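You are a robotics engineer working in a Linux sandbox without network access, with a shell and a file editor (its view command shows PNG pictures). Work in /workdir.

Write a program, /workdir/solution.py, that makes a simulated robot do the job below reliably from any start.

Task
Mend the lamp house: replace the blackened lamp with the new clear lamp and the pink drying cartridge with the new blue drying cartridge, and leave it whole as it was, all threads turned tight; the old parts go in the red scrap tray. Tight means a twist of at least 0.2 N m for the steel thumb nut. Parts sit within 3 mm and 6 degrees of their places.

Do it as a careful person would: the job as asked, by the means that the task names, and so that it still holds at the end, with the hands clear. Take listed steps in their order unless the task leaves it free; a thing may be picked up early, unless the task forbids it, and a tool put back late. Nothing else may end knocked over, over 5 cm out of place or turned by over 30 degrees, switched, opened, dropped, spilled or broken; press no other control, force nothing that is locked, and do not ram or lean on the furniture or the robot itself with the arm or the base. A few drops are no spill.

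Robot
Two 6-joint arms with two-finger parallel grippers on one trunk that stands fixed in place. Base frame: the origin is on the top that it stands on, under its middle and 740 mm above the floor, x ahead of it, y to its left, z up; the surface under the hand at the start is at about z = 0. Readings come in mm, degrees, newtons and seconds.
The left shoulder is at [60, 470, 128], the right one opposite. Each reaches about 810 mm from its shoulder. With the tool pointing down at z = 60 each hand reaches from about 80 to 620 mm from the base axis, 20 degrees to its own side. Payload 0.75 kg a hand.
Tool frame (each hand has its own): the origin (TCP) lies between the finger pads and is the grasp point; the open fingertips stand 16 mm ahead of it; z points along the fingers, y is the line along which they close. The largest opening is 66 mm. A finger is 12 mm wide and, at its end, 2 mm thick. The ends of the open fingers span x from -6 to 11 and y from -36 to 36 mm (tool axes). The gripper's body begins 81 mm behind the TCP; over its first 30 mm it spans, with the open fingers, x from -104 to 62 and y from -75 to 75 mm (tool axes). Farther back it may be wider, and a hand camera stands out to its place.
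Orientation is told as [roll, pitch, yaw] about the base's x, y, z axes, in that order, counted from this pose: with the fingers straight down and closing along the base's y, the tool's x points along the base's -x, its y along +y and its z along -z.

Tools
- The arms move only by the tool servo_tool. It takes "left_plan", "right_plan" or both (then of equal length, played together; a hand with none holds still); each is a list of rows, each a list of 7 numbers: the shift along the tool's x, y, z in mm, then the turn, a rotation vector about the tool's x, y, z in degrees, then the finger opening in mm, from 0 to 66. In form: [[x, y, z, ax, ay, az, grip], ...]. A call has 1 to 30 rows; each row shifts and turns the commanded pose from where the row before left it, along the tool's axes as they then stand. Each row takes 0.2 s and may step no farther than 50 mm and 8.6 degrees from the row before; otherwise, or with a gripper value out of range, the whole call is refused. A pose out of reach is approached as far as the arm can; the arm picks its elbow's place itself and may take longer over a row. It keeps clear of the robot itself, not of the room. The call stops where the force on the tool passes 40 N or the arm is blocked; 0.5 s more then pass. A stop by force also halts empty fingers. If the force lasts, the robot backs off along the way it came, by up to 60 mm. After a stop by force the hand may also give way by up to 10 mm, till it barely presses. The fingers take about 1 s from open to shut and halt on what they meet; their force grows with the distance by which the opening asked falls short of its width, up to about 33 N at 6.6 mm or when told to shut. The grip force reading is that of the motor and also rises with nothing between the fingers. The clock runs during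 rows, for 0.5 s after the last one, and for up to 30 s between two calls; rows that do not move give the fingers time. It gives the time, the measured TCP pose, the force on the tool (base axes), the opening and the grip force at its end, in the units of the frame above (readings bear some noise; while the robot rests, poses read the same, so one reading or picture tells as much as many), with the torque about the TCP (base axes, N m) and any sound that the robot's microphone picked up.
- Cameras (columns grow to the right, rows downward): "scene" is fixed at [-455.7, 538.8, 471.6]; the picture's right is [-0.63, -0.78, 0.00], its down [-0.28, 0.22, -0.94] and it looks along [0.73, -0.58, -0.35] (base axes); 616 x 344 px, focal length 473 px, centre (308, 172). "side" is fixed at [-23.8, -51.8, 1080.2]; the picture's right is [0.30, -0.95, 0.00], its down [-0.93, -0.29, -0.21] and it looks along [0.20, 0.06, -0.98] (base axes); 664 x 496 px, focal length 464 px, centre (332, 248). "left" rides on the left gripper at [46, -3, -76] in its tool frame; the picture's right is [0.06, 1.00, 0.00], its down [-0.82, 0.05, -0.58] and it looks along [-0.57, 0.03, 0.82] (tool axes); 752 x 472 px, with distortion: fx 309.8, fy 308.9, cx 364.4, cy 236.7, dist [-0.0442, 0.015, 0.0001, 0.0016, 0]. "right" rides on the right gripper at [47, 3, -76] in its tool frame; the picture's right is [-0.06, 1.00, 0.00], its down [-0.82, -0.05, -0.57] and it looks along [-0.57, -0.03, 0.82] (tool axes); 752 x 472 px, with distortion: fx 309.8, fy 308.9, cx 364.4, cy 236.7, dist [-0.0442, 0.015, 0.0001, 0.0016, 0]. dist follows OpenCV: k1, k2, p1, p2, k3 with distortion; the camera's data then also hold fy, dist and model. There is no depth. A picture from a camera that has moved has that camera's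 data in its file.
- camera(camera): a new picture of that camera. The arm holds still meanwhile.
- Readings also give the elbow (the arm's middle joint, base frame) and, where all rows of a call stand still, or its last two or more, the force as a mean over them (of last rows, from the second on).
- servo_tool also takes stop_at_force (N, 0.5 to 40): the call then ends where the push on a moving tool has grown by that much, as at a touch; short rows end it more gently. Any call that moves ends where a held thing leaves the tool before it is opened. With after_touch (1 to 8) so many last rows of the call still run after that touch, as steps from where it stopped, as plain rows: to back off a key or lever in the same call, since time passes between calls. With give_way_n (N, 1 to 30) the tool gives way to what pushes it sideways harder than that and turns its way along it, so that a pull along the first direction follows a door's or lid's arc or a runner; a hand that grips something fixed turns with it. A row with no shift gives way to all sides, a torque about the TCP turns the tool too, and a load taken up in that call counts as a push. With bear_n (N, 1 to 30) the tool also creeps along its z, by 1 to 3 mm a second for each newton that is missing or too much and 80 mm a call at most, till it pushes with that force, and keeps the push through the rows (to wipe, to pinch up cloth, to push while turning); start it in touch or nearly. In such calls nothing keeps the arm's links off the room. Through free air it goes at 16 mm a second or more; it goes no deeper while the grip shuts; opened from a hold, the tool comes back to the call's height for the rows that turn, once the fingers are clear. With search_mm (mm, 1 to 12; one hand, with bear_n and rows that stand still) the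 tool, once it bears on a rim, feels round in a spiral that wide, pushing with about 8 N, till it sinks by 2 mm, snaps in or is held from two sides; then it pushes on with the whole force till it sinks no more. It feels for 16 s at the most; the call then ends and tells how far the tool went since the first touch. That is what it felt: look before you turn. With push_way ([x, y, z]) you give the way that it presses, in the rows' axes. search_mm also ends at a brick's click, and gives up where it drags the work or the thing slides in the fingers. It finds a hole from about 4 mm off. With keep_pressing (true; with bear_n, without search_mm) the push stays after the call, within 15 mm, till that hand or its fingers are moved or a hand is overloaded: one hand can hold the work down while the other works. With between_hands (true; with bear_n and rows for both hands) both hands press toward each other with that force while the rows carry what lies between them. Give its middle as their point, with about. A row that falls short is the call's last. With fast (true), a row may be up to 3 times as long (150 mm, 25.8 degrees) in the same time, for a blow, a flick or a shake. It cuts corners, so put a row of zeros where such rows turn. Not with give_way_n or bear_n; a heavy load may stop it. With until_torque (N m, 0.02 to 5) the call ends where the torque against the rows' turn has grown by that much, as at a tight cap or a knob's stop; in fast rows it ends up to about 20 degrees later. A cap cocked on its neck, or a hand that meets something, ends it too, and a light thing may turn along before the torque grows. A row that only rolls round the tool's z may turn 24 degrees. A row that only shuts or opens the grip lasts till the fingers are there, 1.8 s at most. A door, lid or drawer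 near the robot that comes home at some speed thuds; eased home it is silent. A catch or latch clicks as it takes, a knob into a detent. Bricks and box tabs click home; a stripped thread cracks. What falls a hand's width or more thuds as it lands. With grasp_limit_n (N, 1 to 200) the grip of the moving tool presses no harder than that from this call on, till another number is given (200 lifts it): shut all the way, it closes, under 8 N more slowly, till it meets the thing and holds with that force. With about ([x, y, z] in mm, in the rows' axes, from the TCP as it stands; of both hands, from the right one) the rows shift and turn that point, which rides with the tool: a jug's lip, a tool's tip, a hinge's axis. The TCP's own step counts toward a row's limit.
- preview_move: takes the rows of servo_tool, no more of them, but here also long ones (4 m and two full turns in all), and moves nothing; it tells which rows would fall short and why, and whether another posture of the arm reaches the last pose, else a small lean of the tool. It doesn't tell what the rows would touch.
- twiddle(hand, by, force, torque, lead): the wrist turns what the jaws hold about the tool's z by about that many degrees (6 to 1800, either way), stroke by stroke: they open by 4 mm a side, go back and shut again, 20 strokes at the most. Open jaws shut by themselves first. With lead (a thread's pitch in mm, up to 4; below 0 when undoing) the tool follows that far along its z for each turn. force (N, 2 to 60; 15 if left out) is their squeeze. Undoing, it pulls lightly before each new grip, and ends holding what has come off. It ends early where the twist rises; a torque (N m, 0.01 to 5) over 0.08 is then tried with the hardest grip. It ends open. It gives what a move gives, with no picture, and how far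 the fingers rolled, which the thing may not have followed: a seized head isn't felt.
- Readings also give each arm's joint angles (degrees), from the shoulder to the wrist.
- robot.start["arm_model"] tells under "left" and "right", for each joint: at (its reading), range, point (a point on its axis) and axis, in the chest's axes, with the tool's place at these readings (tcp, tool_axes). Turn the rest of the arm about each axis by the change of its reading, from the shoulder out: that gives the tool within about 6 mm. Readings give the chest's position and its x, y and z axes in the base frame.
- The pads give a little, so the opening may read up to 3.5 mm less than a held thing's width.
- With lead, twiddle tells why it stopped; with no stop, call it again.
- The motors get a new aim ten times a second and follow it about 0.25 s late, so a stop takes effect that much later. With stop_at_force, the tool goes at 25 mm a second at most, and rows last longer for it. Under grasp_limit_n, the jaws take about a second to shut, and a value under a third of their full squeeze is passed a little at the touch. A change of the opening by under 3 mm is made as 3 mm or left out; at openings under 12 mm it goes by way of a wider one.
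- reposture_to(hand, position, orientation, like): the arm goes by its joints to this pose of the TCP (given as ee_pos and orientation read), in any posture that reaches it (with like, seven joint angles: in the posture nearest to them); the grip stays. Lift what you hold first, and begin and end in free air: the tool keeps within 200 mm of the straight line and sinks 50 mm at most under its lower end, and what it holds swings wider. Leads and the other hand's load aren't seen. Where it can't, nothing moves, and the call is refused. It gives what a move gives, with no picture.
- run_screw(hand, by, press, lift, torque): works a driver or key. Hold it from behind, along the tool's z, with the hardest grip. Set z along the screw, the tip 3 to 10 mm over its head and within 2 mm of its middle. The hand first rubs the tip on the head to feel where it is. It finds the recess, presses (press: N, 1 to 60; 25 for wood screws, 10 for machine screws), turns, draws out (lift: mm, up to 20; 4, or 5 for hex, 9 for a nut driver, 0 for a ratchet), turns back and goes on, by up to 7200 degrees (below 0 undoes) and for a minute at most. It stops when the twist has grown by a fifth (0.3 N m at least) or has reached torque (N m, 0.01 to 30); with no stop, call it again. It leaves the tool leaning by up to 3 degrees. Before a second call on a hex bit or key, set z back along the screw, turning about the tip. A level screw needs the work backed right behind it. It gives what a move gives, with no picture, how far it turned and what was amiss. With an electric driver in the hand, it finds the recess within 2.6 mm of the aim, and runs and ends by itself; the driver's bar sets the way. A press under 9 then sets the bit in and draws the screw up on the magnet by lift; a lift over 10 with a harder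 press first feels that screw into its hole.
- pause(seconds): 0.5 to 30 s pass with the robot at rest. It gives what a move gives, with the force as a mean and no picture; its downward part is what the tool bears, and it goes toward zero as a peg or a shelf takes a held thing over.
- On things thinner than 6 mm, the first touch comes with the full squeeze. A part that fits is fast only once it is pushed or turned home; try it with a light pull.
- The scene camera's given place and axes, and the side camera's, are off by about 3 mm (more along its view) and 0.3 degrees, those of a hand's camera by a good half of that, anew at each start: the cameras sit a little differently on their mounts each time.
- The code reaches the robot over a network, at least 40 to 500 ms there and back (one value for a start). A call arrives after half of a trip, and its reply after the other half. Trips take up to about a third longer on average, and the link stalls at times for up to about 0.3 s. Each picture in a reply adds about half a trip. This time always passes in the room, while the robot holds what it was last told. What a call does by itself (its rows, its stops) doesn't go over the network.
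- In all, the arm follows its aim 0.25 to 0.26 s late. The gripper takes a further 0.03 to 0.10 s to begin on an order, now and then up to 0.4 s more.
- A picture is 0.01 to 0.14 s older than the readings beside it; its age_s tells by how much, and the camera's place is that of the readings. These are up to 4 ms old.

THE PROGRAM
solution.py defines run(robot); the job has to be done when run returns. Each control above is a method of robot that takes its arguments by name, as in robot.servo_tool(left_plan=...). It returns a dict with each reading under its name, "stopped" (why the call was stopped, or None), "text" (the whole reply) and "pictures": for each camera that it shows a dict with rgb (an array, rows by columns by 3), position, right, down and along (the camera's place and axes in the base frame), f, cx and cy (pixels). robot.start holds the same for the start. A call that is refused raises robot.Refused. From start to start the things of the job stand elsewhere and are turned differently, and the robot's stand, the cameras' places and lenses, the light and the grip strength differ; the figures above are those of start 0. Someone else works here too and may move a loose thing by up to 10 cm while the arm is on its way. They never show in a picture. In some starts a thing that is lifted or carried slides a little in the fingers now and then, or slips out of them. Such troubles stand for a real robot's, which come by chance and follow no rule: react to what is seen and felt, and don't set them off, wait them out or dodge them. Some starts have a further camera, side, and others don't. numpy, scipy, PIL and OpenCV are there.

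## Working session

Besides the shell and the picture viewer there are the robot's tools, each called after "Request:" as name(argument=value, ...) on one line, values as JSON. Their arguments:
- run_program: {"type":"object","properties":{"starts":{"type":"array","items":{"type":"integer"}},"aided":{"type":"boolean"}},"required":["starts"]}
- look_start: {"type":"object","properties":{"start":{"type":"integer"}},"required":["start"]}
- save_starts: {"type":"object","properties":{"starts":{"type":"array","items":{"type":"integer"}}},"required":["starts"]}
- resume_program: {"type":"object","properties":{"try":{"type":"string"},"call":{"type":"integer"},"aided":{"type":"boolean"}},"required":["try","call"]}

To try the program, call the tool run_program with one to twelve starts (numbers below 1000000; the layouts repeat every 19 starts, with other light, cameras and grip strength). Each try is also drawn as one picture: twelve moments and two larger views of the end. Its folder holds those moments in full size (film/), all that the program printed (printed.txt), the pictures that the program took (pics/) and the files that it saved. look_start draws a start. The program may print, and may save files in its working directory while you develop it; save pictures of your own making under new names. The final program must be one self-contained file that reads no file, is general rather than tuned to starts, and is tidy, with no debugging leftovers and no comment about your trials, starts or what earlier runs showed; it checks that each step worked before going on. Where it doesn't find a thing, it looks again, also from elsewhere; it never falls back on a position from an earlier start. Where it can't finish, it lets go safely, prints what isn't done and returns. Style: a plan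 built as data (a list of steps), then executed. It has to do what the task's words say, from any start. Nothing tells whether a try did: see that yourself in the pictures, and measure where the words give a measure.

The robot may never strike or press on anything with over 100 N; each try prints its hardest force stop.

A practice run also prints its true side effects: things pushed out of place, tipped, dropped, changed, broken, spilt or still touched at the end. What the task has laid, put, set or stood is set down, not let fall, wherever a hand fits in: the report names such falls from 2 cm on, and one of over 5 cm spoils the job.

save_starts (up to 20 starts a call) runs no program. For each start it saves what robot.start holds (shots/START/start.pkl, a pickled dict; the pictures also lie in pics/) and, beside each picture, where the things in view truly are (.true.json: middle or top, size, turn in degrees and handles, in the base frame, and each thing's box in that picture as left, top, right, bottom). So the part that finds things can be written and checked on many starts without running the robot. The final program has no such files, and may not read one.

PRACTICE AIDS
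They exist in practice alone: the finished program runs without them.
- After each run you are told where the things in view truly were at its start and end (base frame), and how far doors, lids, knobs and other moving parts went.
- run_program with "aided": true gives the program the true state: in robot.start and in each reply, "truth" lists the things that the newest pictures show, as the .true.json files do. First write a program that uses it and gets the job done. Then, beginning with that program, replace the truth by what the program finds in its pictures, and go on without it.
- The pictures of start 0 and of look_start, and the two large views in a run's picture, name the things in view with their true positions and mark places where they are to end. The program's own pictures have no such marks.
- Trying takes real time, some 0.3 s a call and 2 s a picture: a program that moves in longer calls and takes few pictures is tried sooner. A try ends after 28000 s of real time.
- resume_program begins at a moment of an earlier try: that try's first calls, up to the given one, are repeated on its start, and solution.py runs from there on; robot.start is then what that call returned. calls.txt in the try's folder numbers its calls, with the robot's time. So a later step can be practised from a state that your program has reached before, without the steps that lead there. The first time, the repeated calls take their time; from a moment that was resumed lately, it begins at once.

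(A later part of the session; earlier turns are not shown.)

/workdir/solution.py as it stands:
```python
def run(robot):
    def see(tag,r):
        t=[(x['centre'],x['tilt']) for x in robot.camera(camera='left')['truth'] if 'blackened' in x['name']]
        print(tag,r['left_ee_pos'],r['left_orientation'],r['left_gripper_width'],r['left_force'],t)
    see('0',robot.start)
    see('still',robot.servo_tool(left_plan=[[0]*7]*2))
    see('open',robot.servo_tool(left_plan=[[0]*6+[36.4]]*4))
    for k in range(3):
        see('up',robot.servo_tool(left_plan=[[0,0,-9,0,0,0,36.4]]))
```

```bash
cd /workdir && ls && wc -l src/*.py && cat build.py
```

```text
__pycache__
build.py
dev.py
devlog.py
devsol.py
ed.py
exp.py
mont.py
pics
runs
shots
solution.py
src
start0
state_open15.pkl
state_spares15.pkl
t1.py
t2.py
t3.py
t4.py
t5.py
t6.py
t7.py
t8.py
v
   79 src/a_geom.py
  445 src/b_vision.py
  251 src/c_kin.py
  184 src/d_things.py
  291 src/e_room.py
  194 src/f_eyes.py
  273 src/g_job.py
 1717 total
import glob,sys,re
src=''.join(open(f).read() for f in sorted(glob.glob('/workdir/src/*.py')))
open('/workdir/devsol.py','w').write(src+open('/workdir/devlog.py').read())
if len(sys.argv)>1 and sys.argv[1]=='final':
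    open('/workdir/solution.py','w').write(''.join(l for l in src.splitlines(True) if not l.lstrip().startswith('log(')))
elif len(sys.argv)>1:
    open('/workdir/solution.py','w').write("import sys\nsys.path.insert(0,'/workdir')\nfrom devsol import dev_run\ndef run(robot):\n    dev_run(robot,%s)\n"%sys.argv[1])
```

```bash
cd /workdir && cat src/a_geom.py src/b_vision.py
```

```text
from functools import cached_property, lru_cache
from itertools import product

import cv2
import numpy as np
from scipy.optimize import least_squares
from scipy.spatial.transform import Rotation

DOWN = np.diag([-1.0, 1.0, -1.0])
X, Y, Z = np.eye(3)


def unit(v):
    v = np.asarray(v, float)
    return v / (np.linalg.norm(v, axis=-1, keepdims=True) + 1e-12)


def turn(vector):
    """Rotation matrix of a rotation vector in degrees."""
    return cv2.Rodrigues(np.radians(np.asarray(vector, float)))[0]


def turn_of(R):
    return Rotation.from_matrix(R).as_rotvec(degrees=True)


def pose(p=(0, 0, 0), R=np.eye(3)):
    T = np.eye(4)
    T[:3, :3], T[:3, 3] = R, p
    return T


def flat(x, y, yaw=0.0, z=0.0):
    return pose((x, y, z), turn(Z * yaw))


def inv(T):
    return pose(-T[:3, :3].T @ T[:3, 3], T[:3, :3].T)


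def carry(T, points):
    return np.asarray(points, float) @ T[:3, :3].T + T[:3, 3]


def shifted(T, by):
    return pose(T[:3, 3] + np.asarray(by, float), T[:3, :3])


def heading(v):
    return float(np.degrees(np.arctan2(v[1], v[0])))


def wrap(angle):
    return (angle + 180.0) % 360.0 - 180.0


def angle_between(a, b):
    return float(np.degrees(np.arccos(np.clip(unit(a) @ unit(b), -1, 1))))


def swing(a, b):
    """The least rotation that takes the direction a to b."""
    return turn(unit(np.cross(a, b)) * angle_between(a, b))


def gap(A, B):
    """Distance in mm and angle in degrees between two poses."""
    return (float(np.linalg.norm(A[:3, 3] - B[:3, 3])),
            float(np.linalg.norm(turn_of(A[:3, :3].T @ B[:3, :3]))))


def between(A, B, t):
    R = A[:3, :3] @ turn(t * turn_of(A[:3, :3].T @ B[:3, :3]))
    return pose(A[:3, 3] + t * (B[:3, 3] - A[:3, 3]), R)


def squared(R):
    u, _, v = np.linalg.svd(R)
    return u @ v


# ------------------------------------------------------------------ pictures and edge models

# How the colour changes across an edge, from outside to inside, as weights on red, green, blue.
TONES = {"light": (0.33, 0.34, 0.33), "dark": (-0.33, -0.34, -0.33), "green": (-1.0, 1.5, -0.5),
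         "cool": (-1.6, 0.0, 1.6), "blue": (-1.0, -0.3, 1.0), "red": (1.0, -1.0, -0.3),
         "brass": (1.0, 0.3, -1.3), "any": (0.33, 0.34, 0.33)}
TONE_NAMES = list(TONES)
TONE_WEIGHTS = np.array(list(TONES.values()), np.float32)
ANY = TONE_NAMES.index("any")
FAR = 90.0

# Bounds on the logarithms of red over green, blue over red, and green, less those of the table.
COLOURS = {"table": ((-0.06, -0.08, -0.75), (0.06, 0.065, 0.3)), "pale": ((-0.14, 0.075, -0.35), (0.03, 0.34, 2)),
           "white": ((-0.14, 0.09, 0.08), (0.03, 0.34, 2)), "grey": ((-0.14, 0.06, -0.75), (0.04, 0.34, 0.7)),
           "dark": ((-0.2, -0.05, -9), (0.2, 0.42, -0.5)), "blue": ((-0.6, 0.38, -9), (0.0, 9, 1)),
           "green": ((-9, -9, -9), (-0.3, 0.75, 1)), "red": ((0.45, -9, -9), (9, -0.25, 1)),
           "dim": ((-0.14, 0.075, -9), (0.03, 0.4, -0.05)),
           "brass": ((0.03, -9, -1.2), (0.45, -0.17, 1)), "pink": ((0.12, -0.35, -1), (0.5, 0.12, 1))}


class View:
    """A picture with its lens and its camera's pose."""

    def __init__(self, picture):
        self.rgb = np.ascontiguousarray(picture["rgb"][..., :3])
        self.h, self.w = self.rgb.shape[:2]
        self.f = np.array([picture["f"], picture.get("fy") or picture["f"]], float)
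        self.c = np.array([picture["cx"], picture["cy"]], float) - 0.5
        dist = picture.get("dist")
        self.dist = np.zeros(5) if dist is None else np.asarray(dist, float)
        axes = np.array([picture["right"], picture["down"], picture["along"]], float).T
        self.T = pose(picture["position"], squared(axes))
        self.smooth = cv2.GaussianBlur(self.rgb.astype(np.float32), (0, 0), 0.7)
        self.hidden = np.zeros((self.h, self.w), np.uint8)
        self.blockers = []

    @property
    def eye(self):
        return self.T[:3, 3]

    def project(self, points):
        q = (np.asarray(points, float) - self.eye) @ self.T[:3, :3]
        depth = np.maximum(q[..., 2], 1e-3)
        x, y = np.clip(q[..., 0] / depth, -3, 3), np.clip(q[..., 1] / depth, -3, 3)
        k1, k2, p1, p2, k3 = self.dist
        r2 = x * x + y * y
        radial = 1 + r2 * (k1 + r2 * (k2 + r2 * k3))
        bent = np.stack([x * radial + 2 * p1 * x * y + p2 * (r2 + 2 * x * x),
                         y * radial + p1 * (r2 + 2 * y * y) + 2 * p2 * x * y], -1)
        return bent * self.f + self.c

    def rays(self, pixels):
        K = np.array([[self.f[0], 0, self.c[0]], [0, self.f[1], self.c[1]], [0, 0, 1]])
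        xy = cv2.undistortPoints(np.asarray(pixels, float).reshape(-1, 1, 2), K, self.dist)[:, 0]
        return unit(np.c_[xy, np.ones(len(xy))] @ self.T[:3, :3].T)

    def on_level(self, pixels, z):
        rays = self.rays(pixels)
        return self.eye + rays * ((z - self.eye[2]) / np.minimum(rays[:, 2], -1e-3))[:, None]

    def shows(self, pixels, margin=2):
        u, v = pixels[..., 0], pixels[..., 1]
        inside = (u >= margin) & (v >= margin) & (u < self.w - 1 - margin) & (v < self.h - 1 - margin)
        col, row = np.clip(u, 0, self.w - 1).astype(int), np.clip(v, 0, self.h - 1).astype(int)
        return inside & (self.hidden[row, col] == 0)

    def sees(self, points):
        """Which points are in the picture, with none of the known bodies in front of them."""
        seen = self.shows(self.project(points))
        for shape, T in self.blockers:
            if seen.any():
                back = inv(T)
                seen[seen] = ~shape.covers(carry(back, points[seen]), carry(back, self.eye))
        return seen

    def colours(self, pixels):
        pixels = np.asarray(pixels, np.float32)
        grid = pixels.reshape(-1, pixels.shape[-2], 2) if pixels.ndim > 2 else pixels[None]
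        found = cv2.remap(self.smooth, grid[..., 0], grid[..., 1], cv2.INTER_LINEAR,
                          borderMode=cv2.BORDER_REPLICATE)
        return found.reshape(pixels.shape[:-1] + (3,))

    def outline(self, points):
        """Mask of the convex outline of some points."""
        mask = np.zeros((self.h, self.w), np.uint8)
        hull = cv2.convexHull(np.round(self.project(points)).astype(np.int32))
        return cv2.fillConvexPoly(mask, hull, 1)

    def hide(self, points, grow=3):
        self.hidden |= cv2.dilate(self.outline(points), np.ones((2 * grow + 1,) * 2, np.uint8))

    @cached_property
    def classes(self):
        """For each named colour, how well each pixel has it, judged against the colour of the table."""
        r, g, b = np.log(self.smooth + 4).transpose(2, 0, 1)
        tint = np.stack([r - g, b - r, g], -1)
        pixels = np.mgrid[0:self.w:7, 0:self.h:7].reshape(2, -1).T
        near = (np.abs(self.on_level(pixels, 0)[:, :2]) < 550).all(1)
        u, w, light = (some := tint[pixels[:, 1], pixels[:, 0]]).T
        some = some[near & (np.abs(u) < 0.2) & (w > -0.38) & (light > 4.5)]
        if len(some):
            alike = (np.abs(some[::6, None] - some) < (0.02, 0.03, 0.12)).all(-1).sum(1)
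            tint = tint - some[::6][np.argmax(alike * np.exp(-some[::6, 1] / 0.08))]
        maps = {name: np.clip((np.minimum(tint - low, high - tint) / (0.04, 0.04, 0.15)).min(-1) + 0.5, 0, 1)
                for name, (low, high) in COLOURS.items()}
        return dict(maps, ground=np.maximum(maps["table"], maps["red"]))


class Shape:
    """The edges of a thing in its own frame, and the solids that may hide them."""

    KINDS = ("fixed", "rims", "rods", "boxes", "blocks", "drums")

    def __init__(self, step=2.5):
        self.step = step
        for name in self.KINDS:
            setattr(self, name, [])

    def __add__(self, other):
        both = Shape(self.step)
        for name in self.KINDS:
            setattr(both, name, getattr(self, name) + getattr(other, name))
        return both

    def moved(self, by):
        x, y, z = by = np.asarray(by, float)
        new = Shape(self.step)
        new.fixed = [rows + np.r_[by, np.zeros(7)] for rows in self.fixed]
        new.rims = [(centre + by, *rest) for centre, *rest in self.rims]
        for name in ("rods", "drums"):
            setattr(new, name, [(a + x, b + y, c + z, d + z, *rest) for a, b, c, d, *rest in getattr(self, name)])
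        for name in ("boxes", "blocks"):
            setattr(new, name, [(low + by, high + by, *rest) for low, high, *rest in getattr(self, name)])
        return new

    def distance(self, points):
        """How far points are from the solids, up to FAR; below 0 inside."""
        bounds = np.array(self.blocks + [((x - r, y - r, z0), (x + r, y + r, z1)) for x, y, z0, z1, r in self.drums])
        near = ((points > bounds.min((0, 1)) - FAR) & (points < bounds.max((0, 1)) + FAR)).all(-1)
        p, result = points[near], np.full(points.shape[:-1], FAR)
        parts = [np.abs(p - (low + high) / 2) - (high - low) / 2 for low, high in self.blocks]
        parts += [np.c_[np.hypot(p[:, 0] - x, p[:, 1] - y) - r, np.abs(p[:, 2] - (z0 + z1) / 2) - (z1 - z0) / 2]
                  for x, y, z0, z1, r in self.drums]
        result[near] = np.min([np.linalg.norm(np.maximum(d, 0), axis=1) + np.minimum(d.max(1), 0) for d in parts], 0)
        return np.minimum(result, FAR)

    def _rows(self, points, along, out, tone):
        points = np.asarray(points, float)
        fill = np.ones((len(points), 1))
        return np.c_[points, fill * along, fill * out, fill * TONE_NAMES.index(tone)]

    def _line(self, a, b, out, tone):
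        a, b = np.asarray(a, float), np.asarray(b, float)
        n = max(2, int(np.linalg.norm(b - a) / self.step))
        return self._rows(a + np.outer((np.arange(n) + 0.5) / n, b - a), unit(b - a), np.asarray(out, float), tone)

    def line(self, a, b, out, tone):
        self.fixed.append(self._line(a, b, out, tone))
        return self

    def _spokes(self, radius):
        n = max(14, int(2 * np.pi * radius / self.step * 1.5))
        t = np.arange(n) * 2 * np.pi / n
        return np.c_[np.cos(t), np.sin(t), 0 * t]

    def ring(self, x, y, z, radius, tone):
        """The border of a level disc."""
        out = self._spokes(radius)
        self.fixed.append(self._rows((x, y, z) + radius * out, np.cross(Z, out), out, tone))
        return self

    def rim(self, x, y, z, radius, way, tone, band=False):
        """The outline of a cylinder's upper (way 1) or lower (-1) end; with band, a line round its flank."""
        self.rims.append((np.array([x, y, z], float), radius, way, tone, band))
        return self

    def rod(self, x, y, z0, z1, radius, tone=None, solid=True):
        """An upright cylinder; with a tone, its two flanks are edges."""
        if tone:
            self.rods.append((x, y, z0, z1, radius, tone))
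        if solid:
            self.drums.append((x, y, z0, z1, radius))
        return self

    def box(self, low, high, tone=None, fillet=0.0, solid=True):
        """A box; with a tone, its silhouette is an edge."""
        low, high = np.asarray(low, float), np.asarray(high, float)
        if tone:
            self.boxes.append((low, high, tone, fillet))
        if solid:
            self.blocks.append((low + 0.6 * fillet, high - 0.6 * fillet))
        return self

    def _silhouettes(self, eye):
        for centre, radius, way, tone, band in self.rims:
            spokes = self._spokes(radius)
            points = centre + radius * spokes
            sight = unit(eye - points)
            flank, end = (sight * spokes).sum(1), sight[:, 2] * way
            keep = flank > 0.15 if band else flank * end < 0
            out = Z * way + spokes * (0 if band else 1)
            yield self._rows(points[keep], np.cross(Z, spokes[keep]), out[keep], tone)
        for x, y, z0, z1, radius, tone in self.rods:
            away = np.array([eye[0] - x, eye[1] - y, 0.0])
            distance = np.linalg.norm(away)
            if distance > 1.2 * radius:
                for side in (-1, 1):
                    out = turn(Z * side * np.degrees(np.arccos(radius / distance))) @ away / distance
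                    yield self._line((x, y, z0) + radius * out, (x, y, z1) + radius * out, out, tone)
        for low, high, tone, fillet in self.boxes:
            middle, half = (low + high) / 2, (high - low) / 2
            for i, j, k in ((0, 1, 2), (1, 2, 0), (2, 0, 1)):
                for a, b in ((1, 1), (1, -1), (-1, 1), (-1, -1)):
                    na, nb, along = np.eye(3)[j] * a, np.eye(3)[k] * b, np.eye(3)[i]
                    centre = middle + na * (half[j] - fillet) + nb * (half[k] - fillet)
                    da, db = (eye - centre) @ na - fillet, (eye - centre) @ nb - fillet
                    if da * db < 0:
                        out = unit(na * abs(db) + nb * abs(da))
                        reach = along * (half[i] - fillet - 1)
                        yield self._line(centre + fillet * out - reach, centre + fillet * out + reach, out, tone)

    def covers(self, points, eye):
        way = eye - points
        start = points + unit(way) * 1.2
        way = np.where(np.abs(way) < 1e-6, 1e-6, way)
        covered = np.zeros(len(points), bool)
        for low, high in self.blocks:
            a, b = (low + 0.25 - start) / way, (high - 0.25 - start) / way
            covered |= np.maximum(np.minimum(a, b).max(1), 0) < np.minimum(np.maximum(a, b).min(1), 1)
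        for x, y, z0, z1, radius in self.drums:
            off = start[:, :2] - (x, y)
            a, b = (way[:, :2] ** 2).sum(1), (off * way[:, :2]).sum(1)
            root = np.sqrt(np.maximum(b * b - a * ((off ** 2).sum(1) - (radius - 0.25) ** 2), 0))
            s, t = (z0 + 0.25 - start[:, 2]) / way[:, 2], (z1 - 0.25 - start[:, 2]) / way[:, 2]
            enter = np.maximum(np.maximum((-b - root) / a, np.minimum(s, t)), 0)
            covered |= enter < np.minimum(np.minimum((-b + root) / a, np.maximum(s, t)), 1)
        return covered

    def edges(self, view, T):
        """Edge points that the view should show: own coordinates, pixels, outward normals, tones."""
        eye = carry(inv(T), view.eye)
        rows = np.vstack(self.fixed + list(self._silhouettes(eye)) + [np.zeros((0, 10))])
        rows = rows[~self.covers(rows[:, :3], eye)]
        at = view.project(carry(T, rows[:, :3]))
        along = view.project(carry(T, rows[:, :3] + 0.2 * rows[:, 3:6])) - at
        out = view.project(carry(T, rows[:, :3] + 0.2 * rows[:, 6:9])) - at
        normal = unit(along) @ [[0, 1], [-1, 0]]
        normal *= np.where((normal * out).sum(1) < 0, -1, 1)[:, None]
        keep = view.sees(carry(T, rows[:, :3]))
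        return rows[keep, :3], at[keep], normal[keep], rows[keep, 9].astype(int)


def edge_strength(view, at, normal, tones, offsets):
    """Contrast of the expected kind, at offsets along each edge's normal."""
    spots = at[:, None] + normal[:, None] * np.asarray(offsets, float)[None, :, None]
    inner, outer = view.colours(spots - normal[:, None]), view.colours(spots + normal[:, None])
    strength = np.einsum("nkc,nc->nk", inner - outer, TONE_WEIGHTS[tones])
    strength[tones == ANY] = np.abs(strength[tones == ANY])
    return strength * view.shows(spots, 1)


def nearest_edges(view, at, normal, tones, reach):
    """Offset along the normal to the best edge in reach, and that edge's strength."""
    offsets = np.arange(-reach - 0.5, reach + 0.75, 0.5)
    strength = edge_strength(view, at, normal, tones, offsets)
    left, mid, right = strength[:, :-2], strength[:, 1:-1], strength[:, 2:]
    peaks = np.where((mid >= left) & (mid > right), np.maximum(mid, 0), 0)
    best = np.argmax(np.sqrt(peaks) * np.exp(-0.5 * (offsets[1:-1] / reach) ** 2), 1)
    each = np.arange(len(at))
    a, b, c = left[each, best], mid[each, best], right[each, best]
    fine = np.clip(0.25 * (a - c) / np.minimum(a - 2 * b + c, -1e-6), -0.25, 0.25)
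    return offsets[1:-1][best] + fine, peaks[each, best]


def nudged(T, step):
    return T @ pose(step[:3], turn(step[3:]))


class Fit:
    """A pose, the share of its edges that the pictures bear out, and their number."""

    def __init__(self, T, share=0.0, count=0, doubt=None):
        self.T, self.share, self.count, self.doubt = T, share, count, doubt


def fit_shape(views, shape, guess, sigma, reaches=(6, 4, 3, 2, 2), start=None):
    """Pull a shape onto the pictures' edges; sigma is the doubt about the guess in its own axes."""
    T = guess if start is None else start
    prior = np.diag(1 / np.square(np.asarray(sigma, float)))
    fit = Fit(T)
    for reach in reaches:
        found = []
        for view in views:
            points, at, normal, tones = shape.edges(view, T)
            if len(points):
                offset, strength = nearest_edges(view, at, normal, tones, reach)
                found.append((view, points, at + normal * offset[:, None], normal, strength))
        if not found:
            return Fit(T)
        strength = np.concatenate([f[4] for f in found])
        trust = np.clip((strength - 4) / 16, 0, 1)

        def misses(S):
            return np.concatenate([((v.project(carry(S, p)) - goal) * n).sum(1) for v, p, goal, n, _ in found])

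        miss = misses(T)
        slopes = np.stack([(misses(nudged(T, 0.01 * e)) - miss) / 0.01 for e in np.eye(6)], 1)
        off = inv(guess) @ T
        off = np.r_[off[:3, 3], turn_of(off[:3, :3])]
        step = np.zeros(6)
        for scale in reach * np.array([0.8, 0.5, 0.35, 0.3]):
            weight = trust / (1 + ((miss + slopes @ step) / scale) ** 2) ** 2 / (0.8 * reach)
            normal_matrix = slopes.T @ (slopes * weight[:, None]) + prior
            step = -np.linalg.solve(normal_matrix, slopes.T @ (weight * miss) + prior @ off)
        T = nudged(T, step)
        good = (np.abs(miss + slopes @ step) < 1.2) & (strength > 7)
        fit = Fit(T, float(good.mean()), int(good.sum()), np.linalg.inv(normal_matrix))
    return fit


def best_shifts(view, shape, T, reach, count=3):
    """The shifts in the picture, up to reach pixels, under which the shape's edges match best."""
    _, at, normal, tones = shape.edges(view, T)
    size = 2 * reach + 1
    score = np.zeros((size, size), np.float32)
    soft = cv2.GaussianBlur(view.smooth, (0, 0), 1.2)
    slopes = {}
    for tone in set(tones):
        level = soft @ TONE_WEIGHTS[tone]
        slopes[tone] = [np.pad(cv2.Sobel(level, cv2.CV_32F, *d) * (view.hidden == 0) / 4, reach)
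                        for d in ((1, 0), (0, 1))]
    for (u, v), n, tone in zip(np.round(at).astype(int), normal.astype(np.float32), tones):
        du, dv = (s[v:v + size, u:u + size] for s in slopes[tone])
        across, along = -(du * n[0] + dv * n[1]), np.abs(du * n[1] - dv * n[0])
        score += np.clip((np.abs(across) if tone == ANY else across) - along, 0, 14)
    shifts = []
    for _ in range(count):
        v, u = np.unravel_index(np.argmax(score), score.shape)
        shifts.append(np.array([u - reach, v - reach], float))
        cv2.circle(score, (int(u), int(v)), 6, -1, -1)
    return (at.mean(0) if len(at) else view.c), shifts


def seek_shape(view, shape, guess, sigma, reach, level=False):
    """Fit a shape that may lie up to reach pixels from where it is expected."""
    middle, shifts = best_shifts(view, shape, guess, reach)
    fits = []
    for shift in shifts:
        if level:
            a, b = view.on_level([middle, middle + shift], guess[2, 3])
            start = shifted(guess, b - a)
        else:
            a, b = view.rays([middle, middle + shift])
            start = pose(view.eye, swing(a, b)) @ pose(-view.eye) @ guess
        fits.append(fit_shape([view], shape, guess, sigma, (9, 7, 5, 4, 3, 2, 2), start))
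    return max(fits, key=lambda fit: fit.count * fit.share)


class Patches:
    """Coloured spots on a thing and on the table round it, for finding it anywhere in a picture."""

    UNKNOWN = 0.4

    def __init__(self):
        self.groups = {}

    def add(self, group, points, normals):
        """A group is named by its colour, and by a further word if that colour has several."""
        rows = np.c_[points, np.broadcast_to(unit(normals), np.shape(points))]
        self.groups[group] = np.vstack([self.groups.get(group, np.zeros((0, 6))), rows])
        return self

    def face(self, group, xs, ys, zs, normal):
        return self.add(group, np.array(list(product(xs, ys, zs)), float), normal)

    def barrel(self, group, radius, zs):
        for angle in range(0, 360, 45):
            out = turn(Z * angle)[0]
            self.add(group, [0.8 * radius * out + Z * z for z in zs], out)
        return self

    def disc(self, group, radius, z, way=1, x=0.0):
        return self.add(group, [(x, 0, z) + radius * turn(Z * angle)[0] for angle in range(0, 360, 72)], Z * way)

    def resting(self, rest, spots, margin, ground):
        """The same, laid on the table in the given way, with spots of table round the given outline."""
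        new = Patches()
        for group, rows in self.groups.items():
            new.add(group, carry(rest, rows[:, :3]), rows[:, 3:] @ rest[:3, :3].T)
        low, high = carry(rest, spots).min(0), carry(rest, spots).max(0)
        xs, ys = (np.linspace(low[i], high[i], 7)[1::2] for i in (0, 1))
        for way, edge in ((-1, low - margin), (1, high + margin)):
            new.face(ground, xs, edge[1:2], [0], Y * way * high[2] + Z * margin)
            new.face(ground, edge[:1], ys, [0], X * way * high[2] + Z * margin)
        return new

    def evidence(self, view, places, careful):
        """How strongly a picture speaks for the thing being at each of the places (x, y, yaw)."""
        cos, sin = np.cos(np.radians(places[:, 2:])), np.sin(np.radians(places[:, 2:]))

        def turned(v):
            return np.stack([cos * v[:, 0] - sin * v[:, 1], sin * v[:, 0] + cos * v[:, 1], 0 * cos + v[:, 2]], -1)

        total = np.zeros(len(places))
        for group, rows in self.groups.items():
            points = turned(rows[:, :3]) + places[:, None] * (1, 1, 0)
            facing = np.clip((turned(rows[:, 3:]) * unit(view.eye - points)).sum(-1) - 0.1, 0, 0.4)
            at = view.project(points)
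            seen = view.sees(points) if careful else view.shows(at)
            col, row = np.clip(np.round(at), 0, (view.w - 1, view.h - 1)).astype(int).transpose(2, 0, 1)
            match = np.where(seen, view.classes[group.split()[0]][row, col], self.UNKNOWN)
            mean = ((match * facing).sum(1) + 0.02 * self.UNKNOWN) / (facing.sum(1) + 0.02)
            total += np.log((mean + 0.06) / (self.UNKNOWN + 0.06))
        return total / len(self.groups)

    def search(self, views, cell, yaws, allowed):
        """The best place (x, y, yaw) and the evidence for it; the first group's colour gives the seeds."""
        def rate(places, careful):
            return sum(np.maximum(self.evidence(view, places, careful), -0.25) for view in views)

        group, rows = next(iter(self.groups.items()))
        anchors = rows[np.linspace(0, len(rows) - 1, 3).astype(int), :3]
        seeds = [np.zeros((0, 3))]
        for view, anchor in product(views, anchors):
            pixels = np.argwhere((view.classes[group.split()[0]] > 0.5) & (view.hidden == 0))[:, ::-1]
            if len(pixels):
                spots = view.on_level(pixels[::1 + len(pixels) // 8000], anchor[2])
                spots = np.unique(np.round(spots / (cell, cell, 0.1)), axis=0) * (cell, cell, 0.1)
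                spots = spots[view.sees(spots) & (np.abs(spots) < 800).all(1)]
                seeds += [(spots - turn(Z * yaw) @ anchor) * (1, 1, 0) + Z * yaw for yaw in yaws]
        seeds = np.unique(np.round(np.vstack(seeds) / (cell, cell, 1)), axis=0) * (cell, cell, 1)
        seeds = seeds[allowed(seeds[:, :2])]
        if not len(seeds):
            return None, 0.0
        scores = np.concatenate([rate(chunk, False) for chunk in np.array_split(seeds, 1 + len(seeds) // 4000)])
        places = seeds[np.argsort(-scores)[:300]]
        random, spread = np.random.default_rng(0), np.array([cell, cell, yaws[1] - yaws[0]]) * 0.6
        for shrink in (1.0, 0.7, 0.45, 0.25):
            places = places[np.argsort(-rate(places, True))[:10]]
            places = np.vstack([places, (places + random.normal(size=(24, 1, 3)) * spread * shrink).reshape(-1, 3)])
            places = places[allowed(places[:, :2])]
        scores = rate(places, True)
        return places[scores > scores.max() - 0.02][0], float(scores.max())
```

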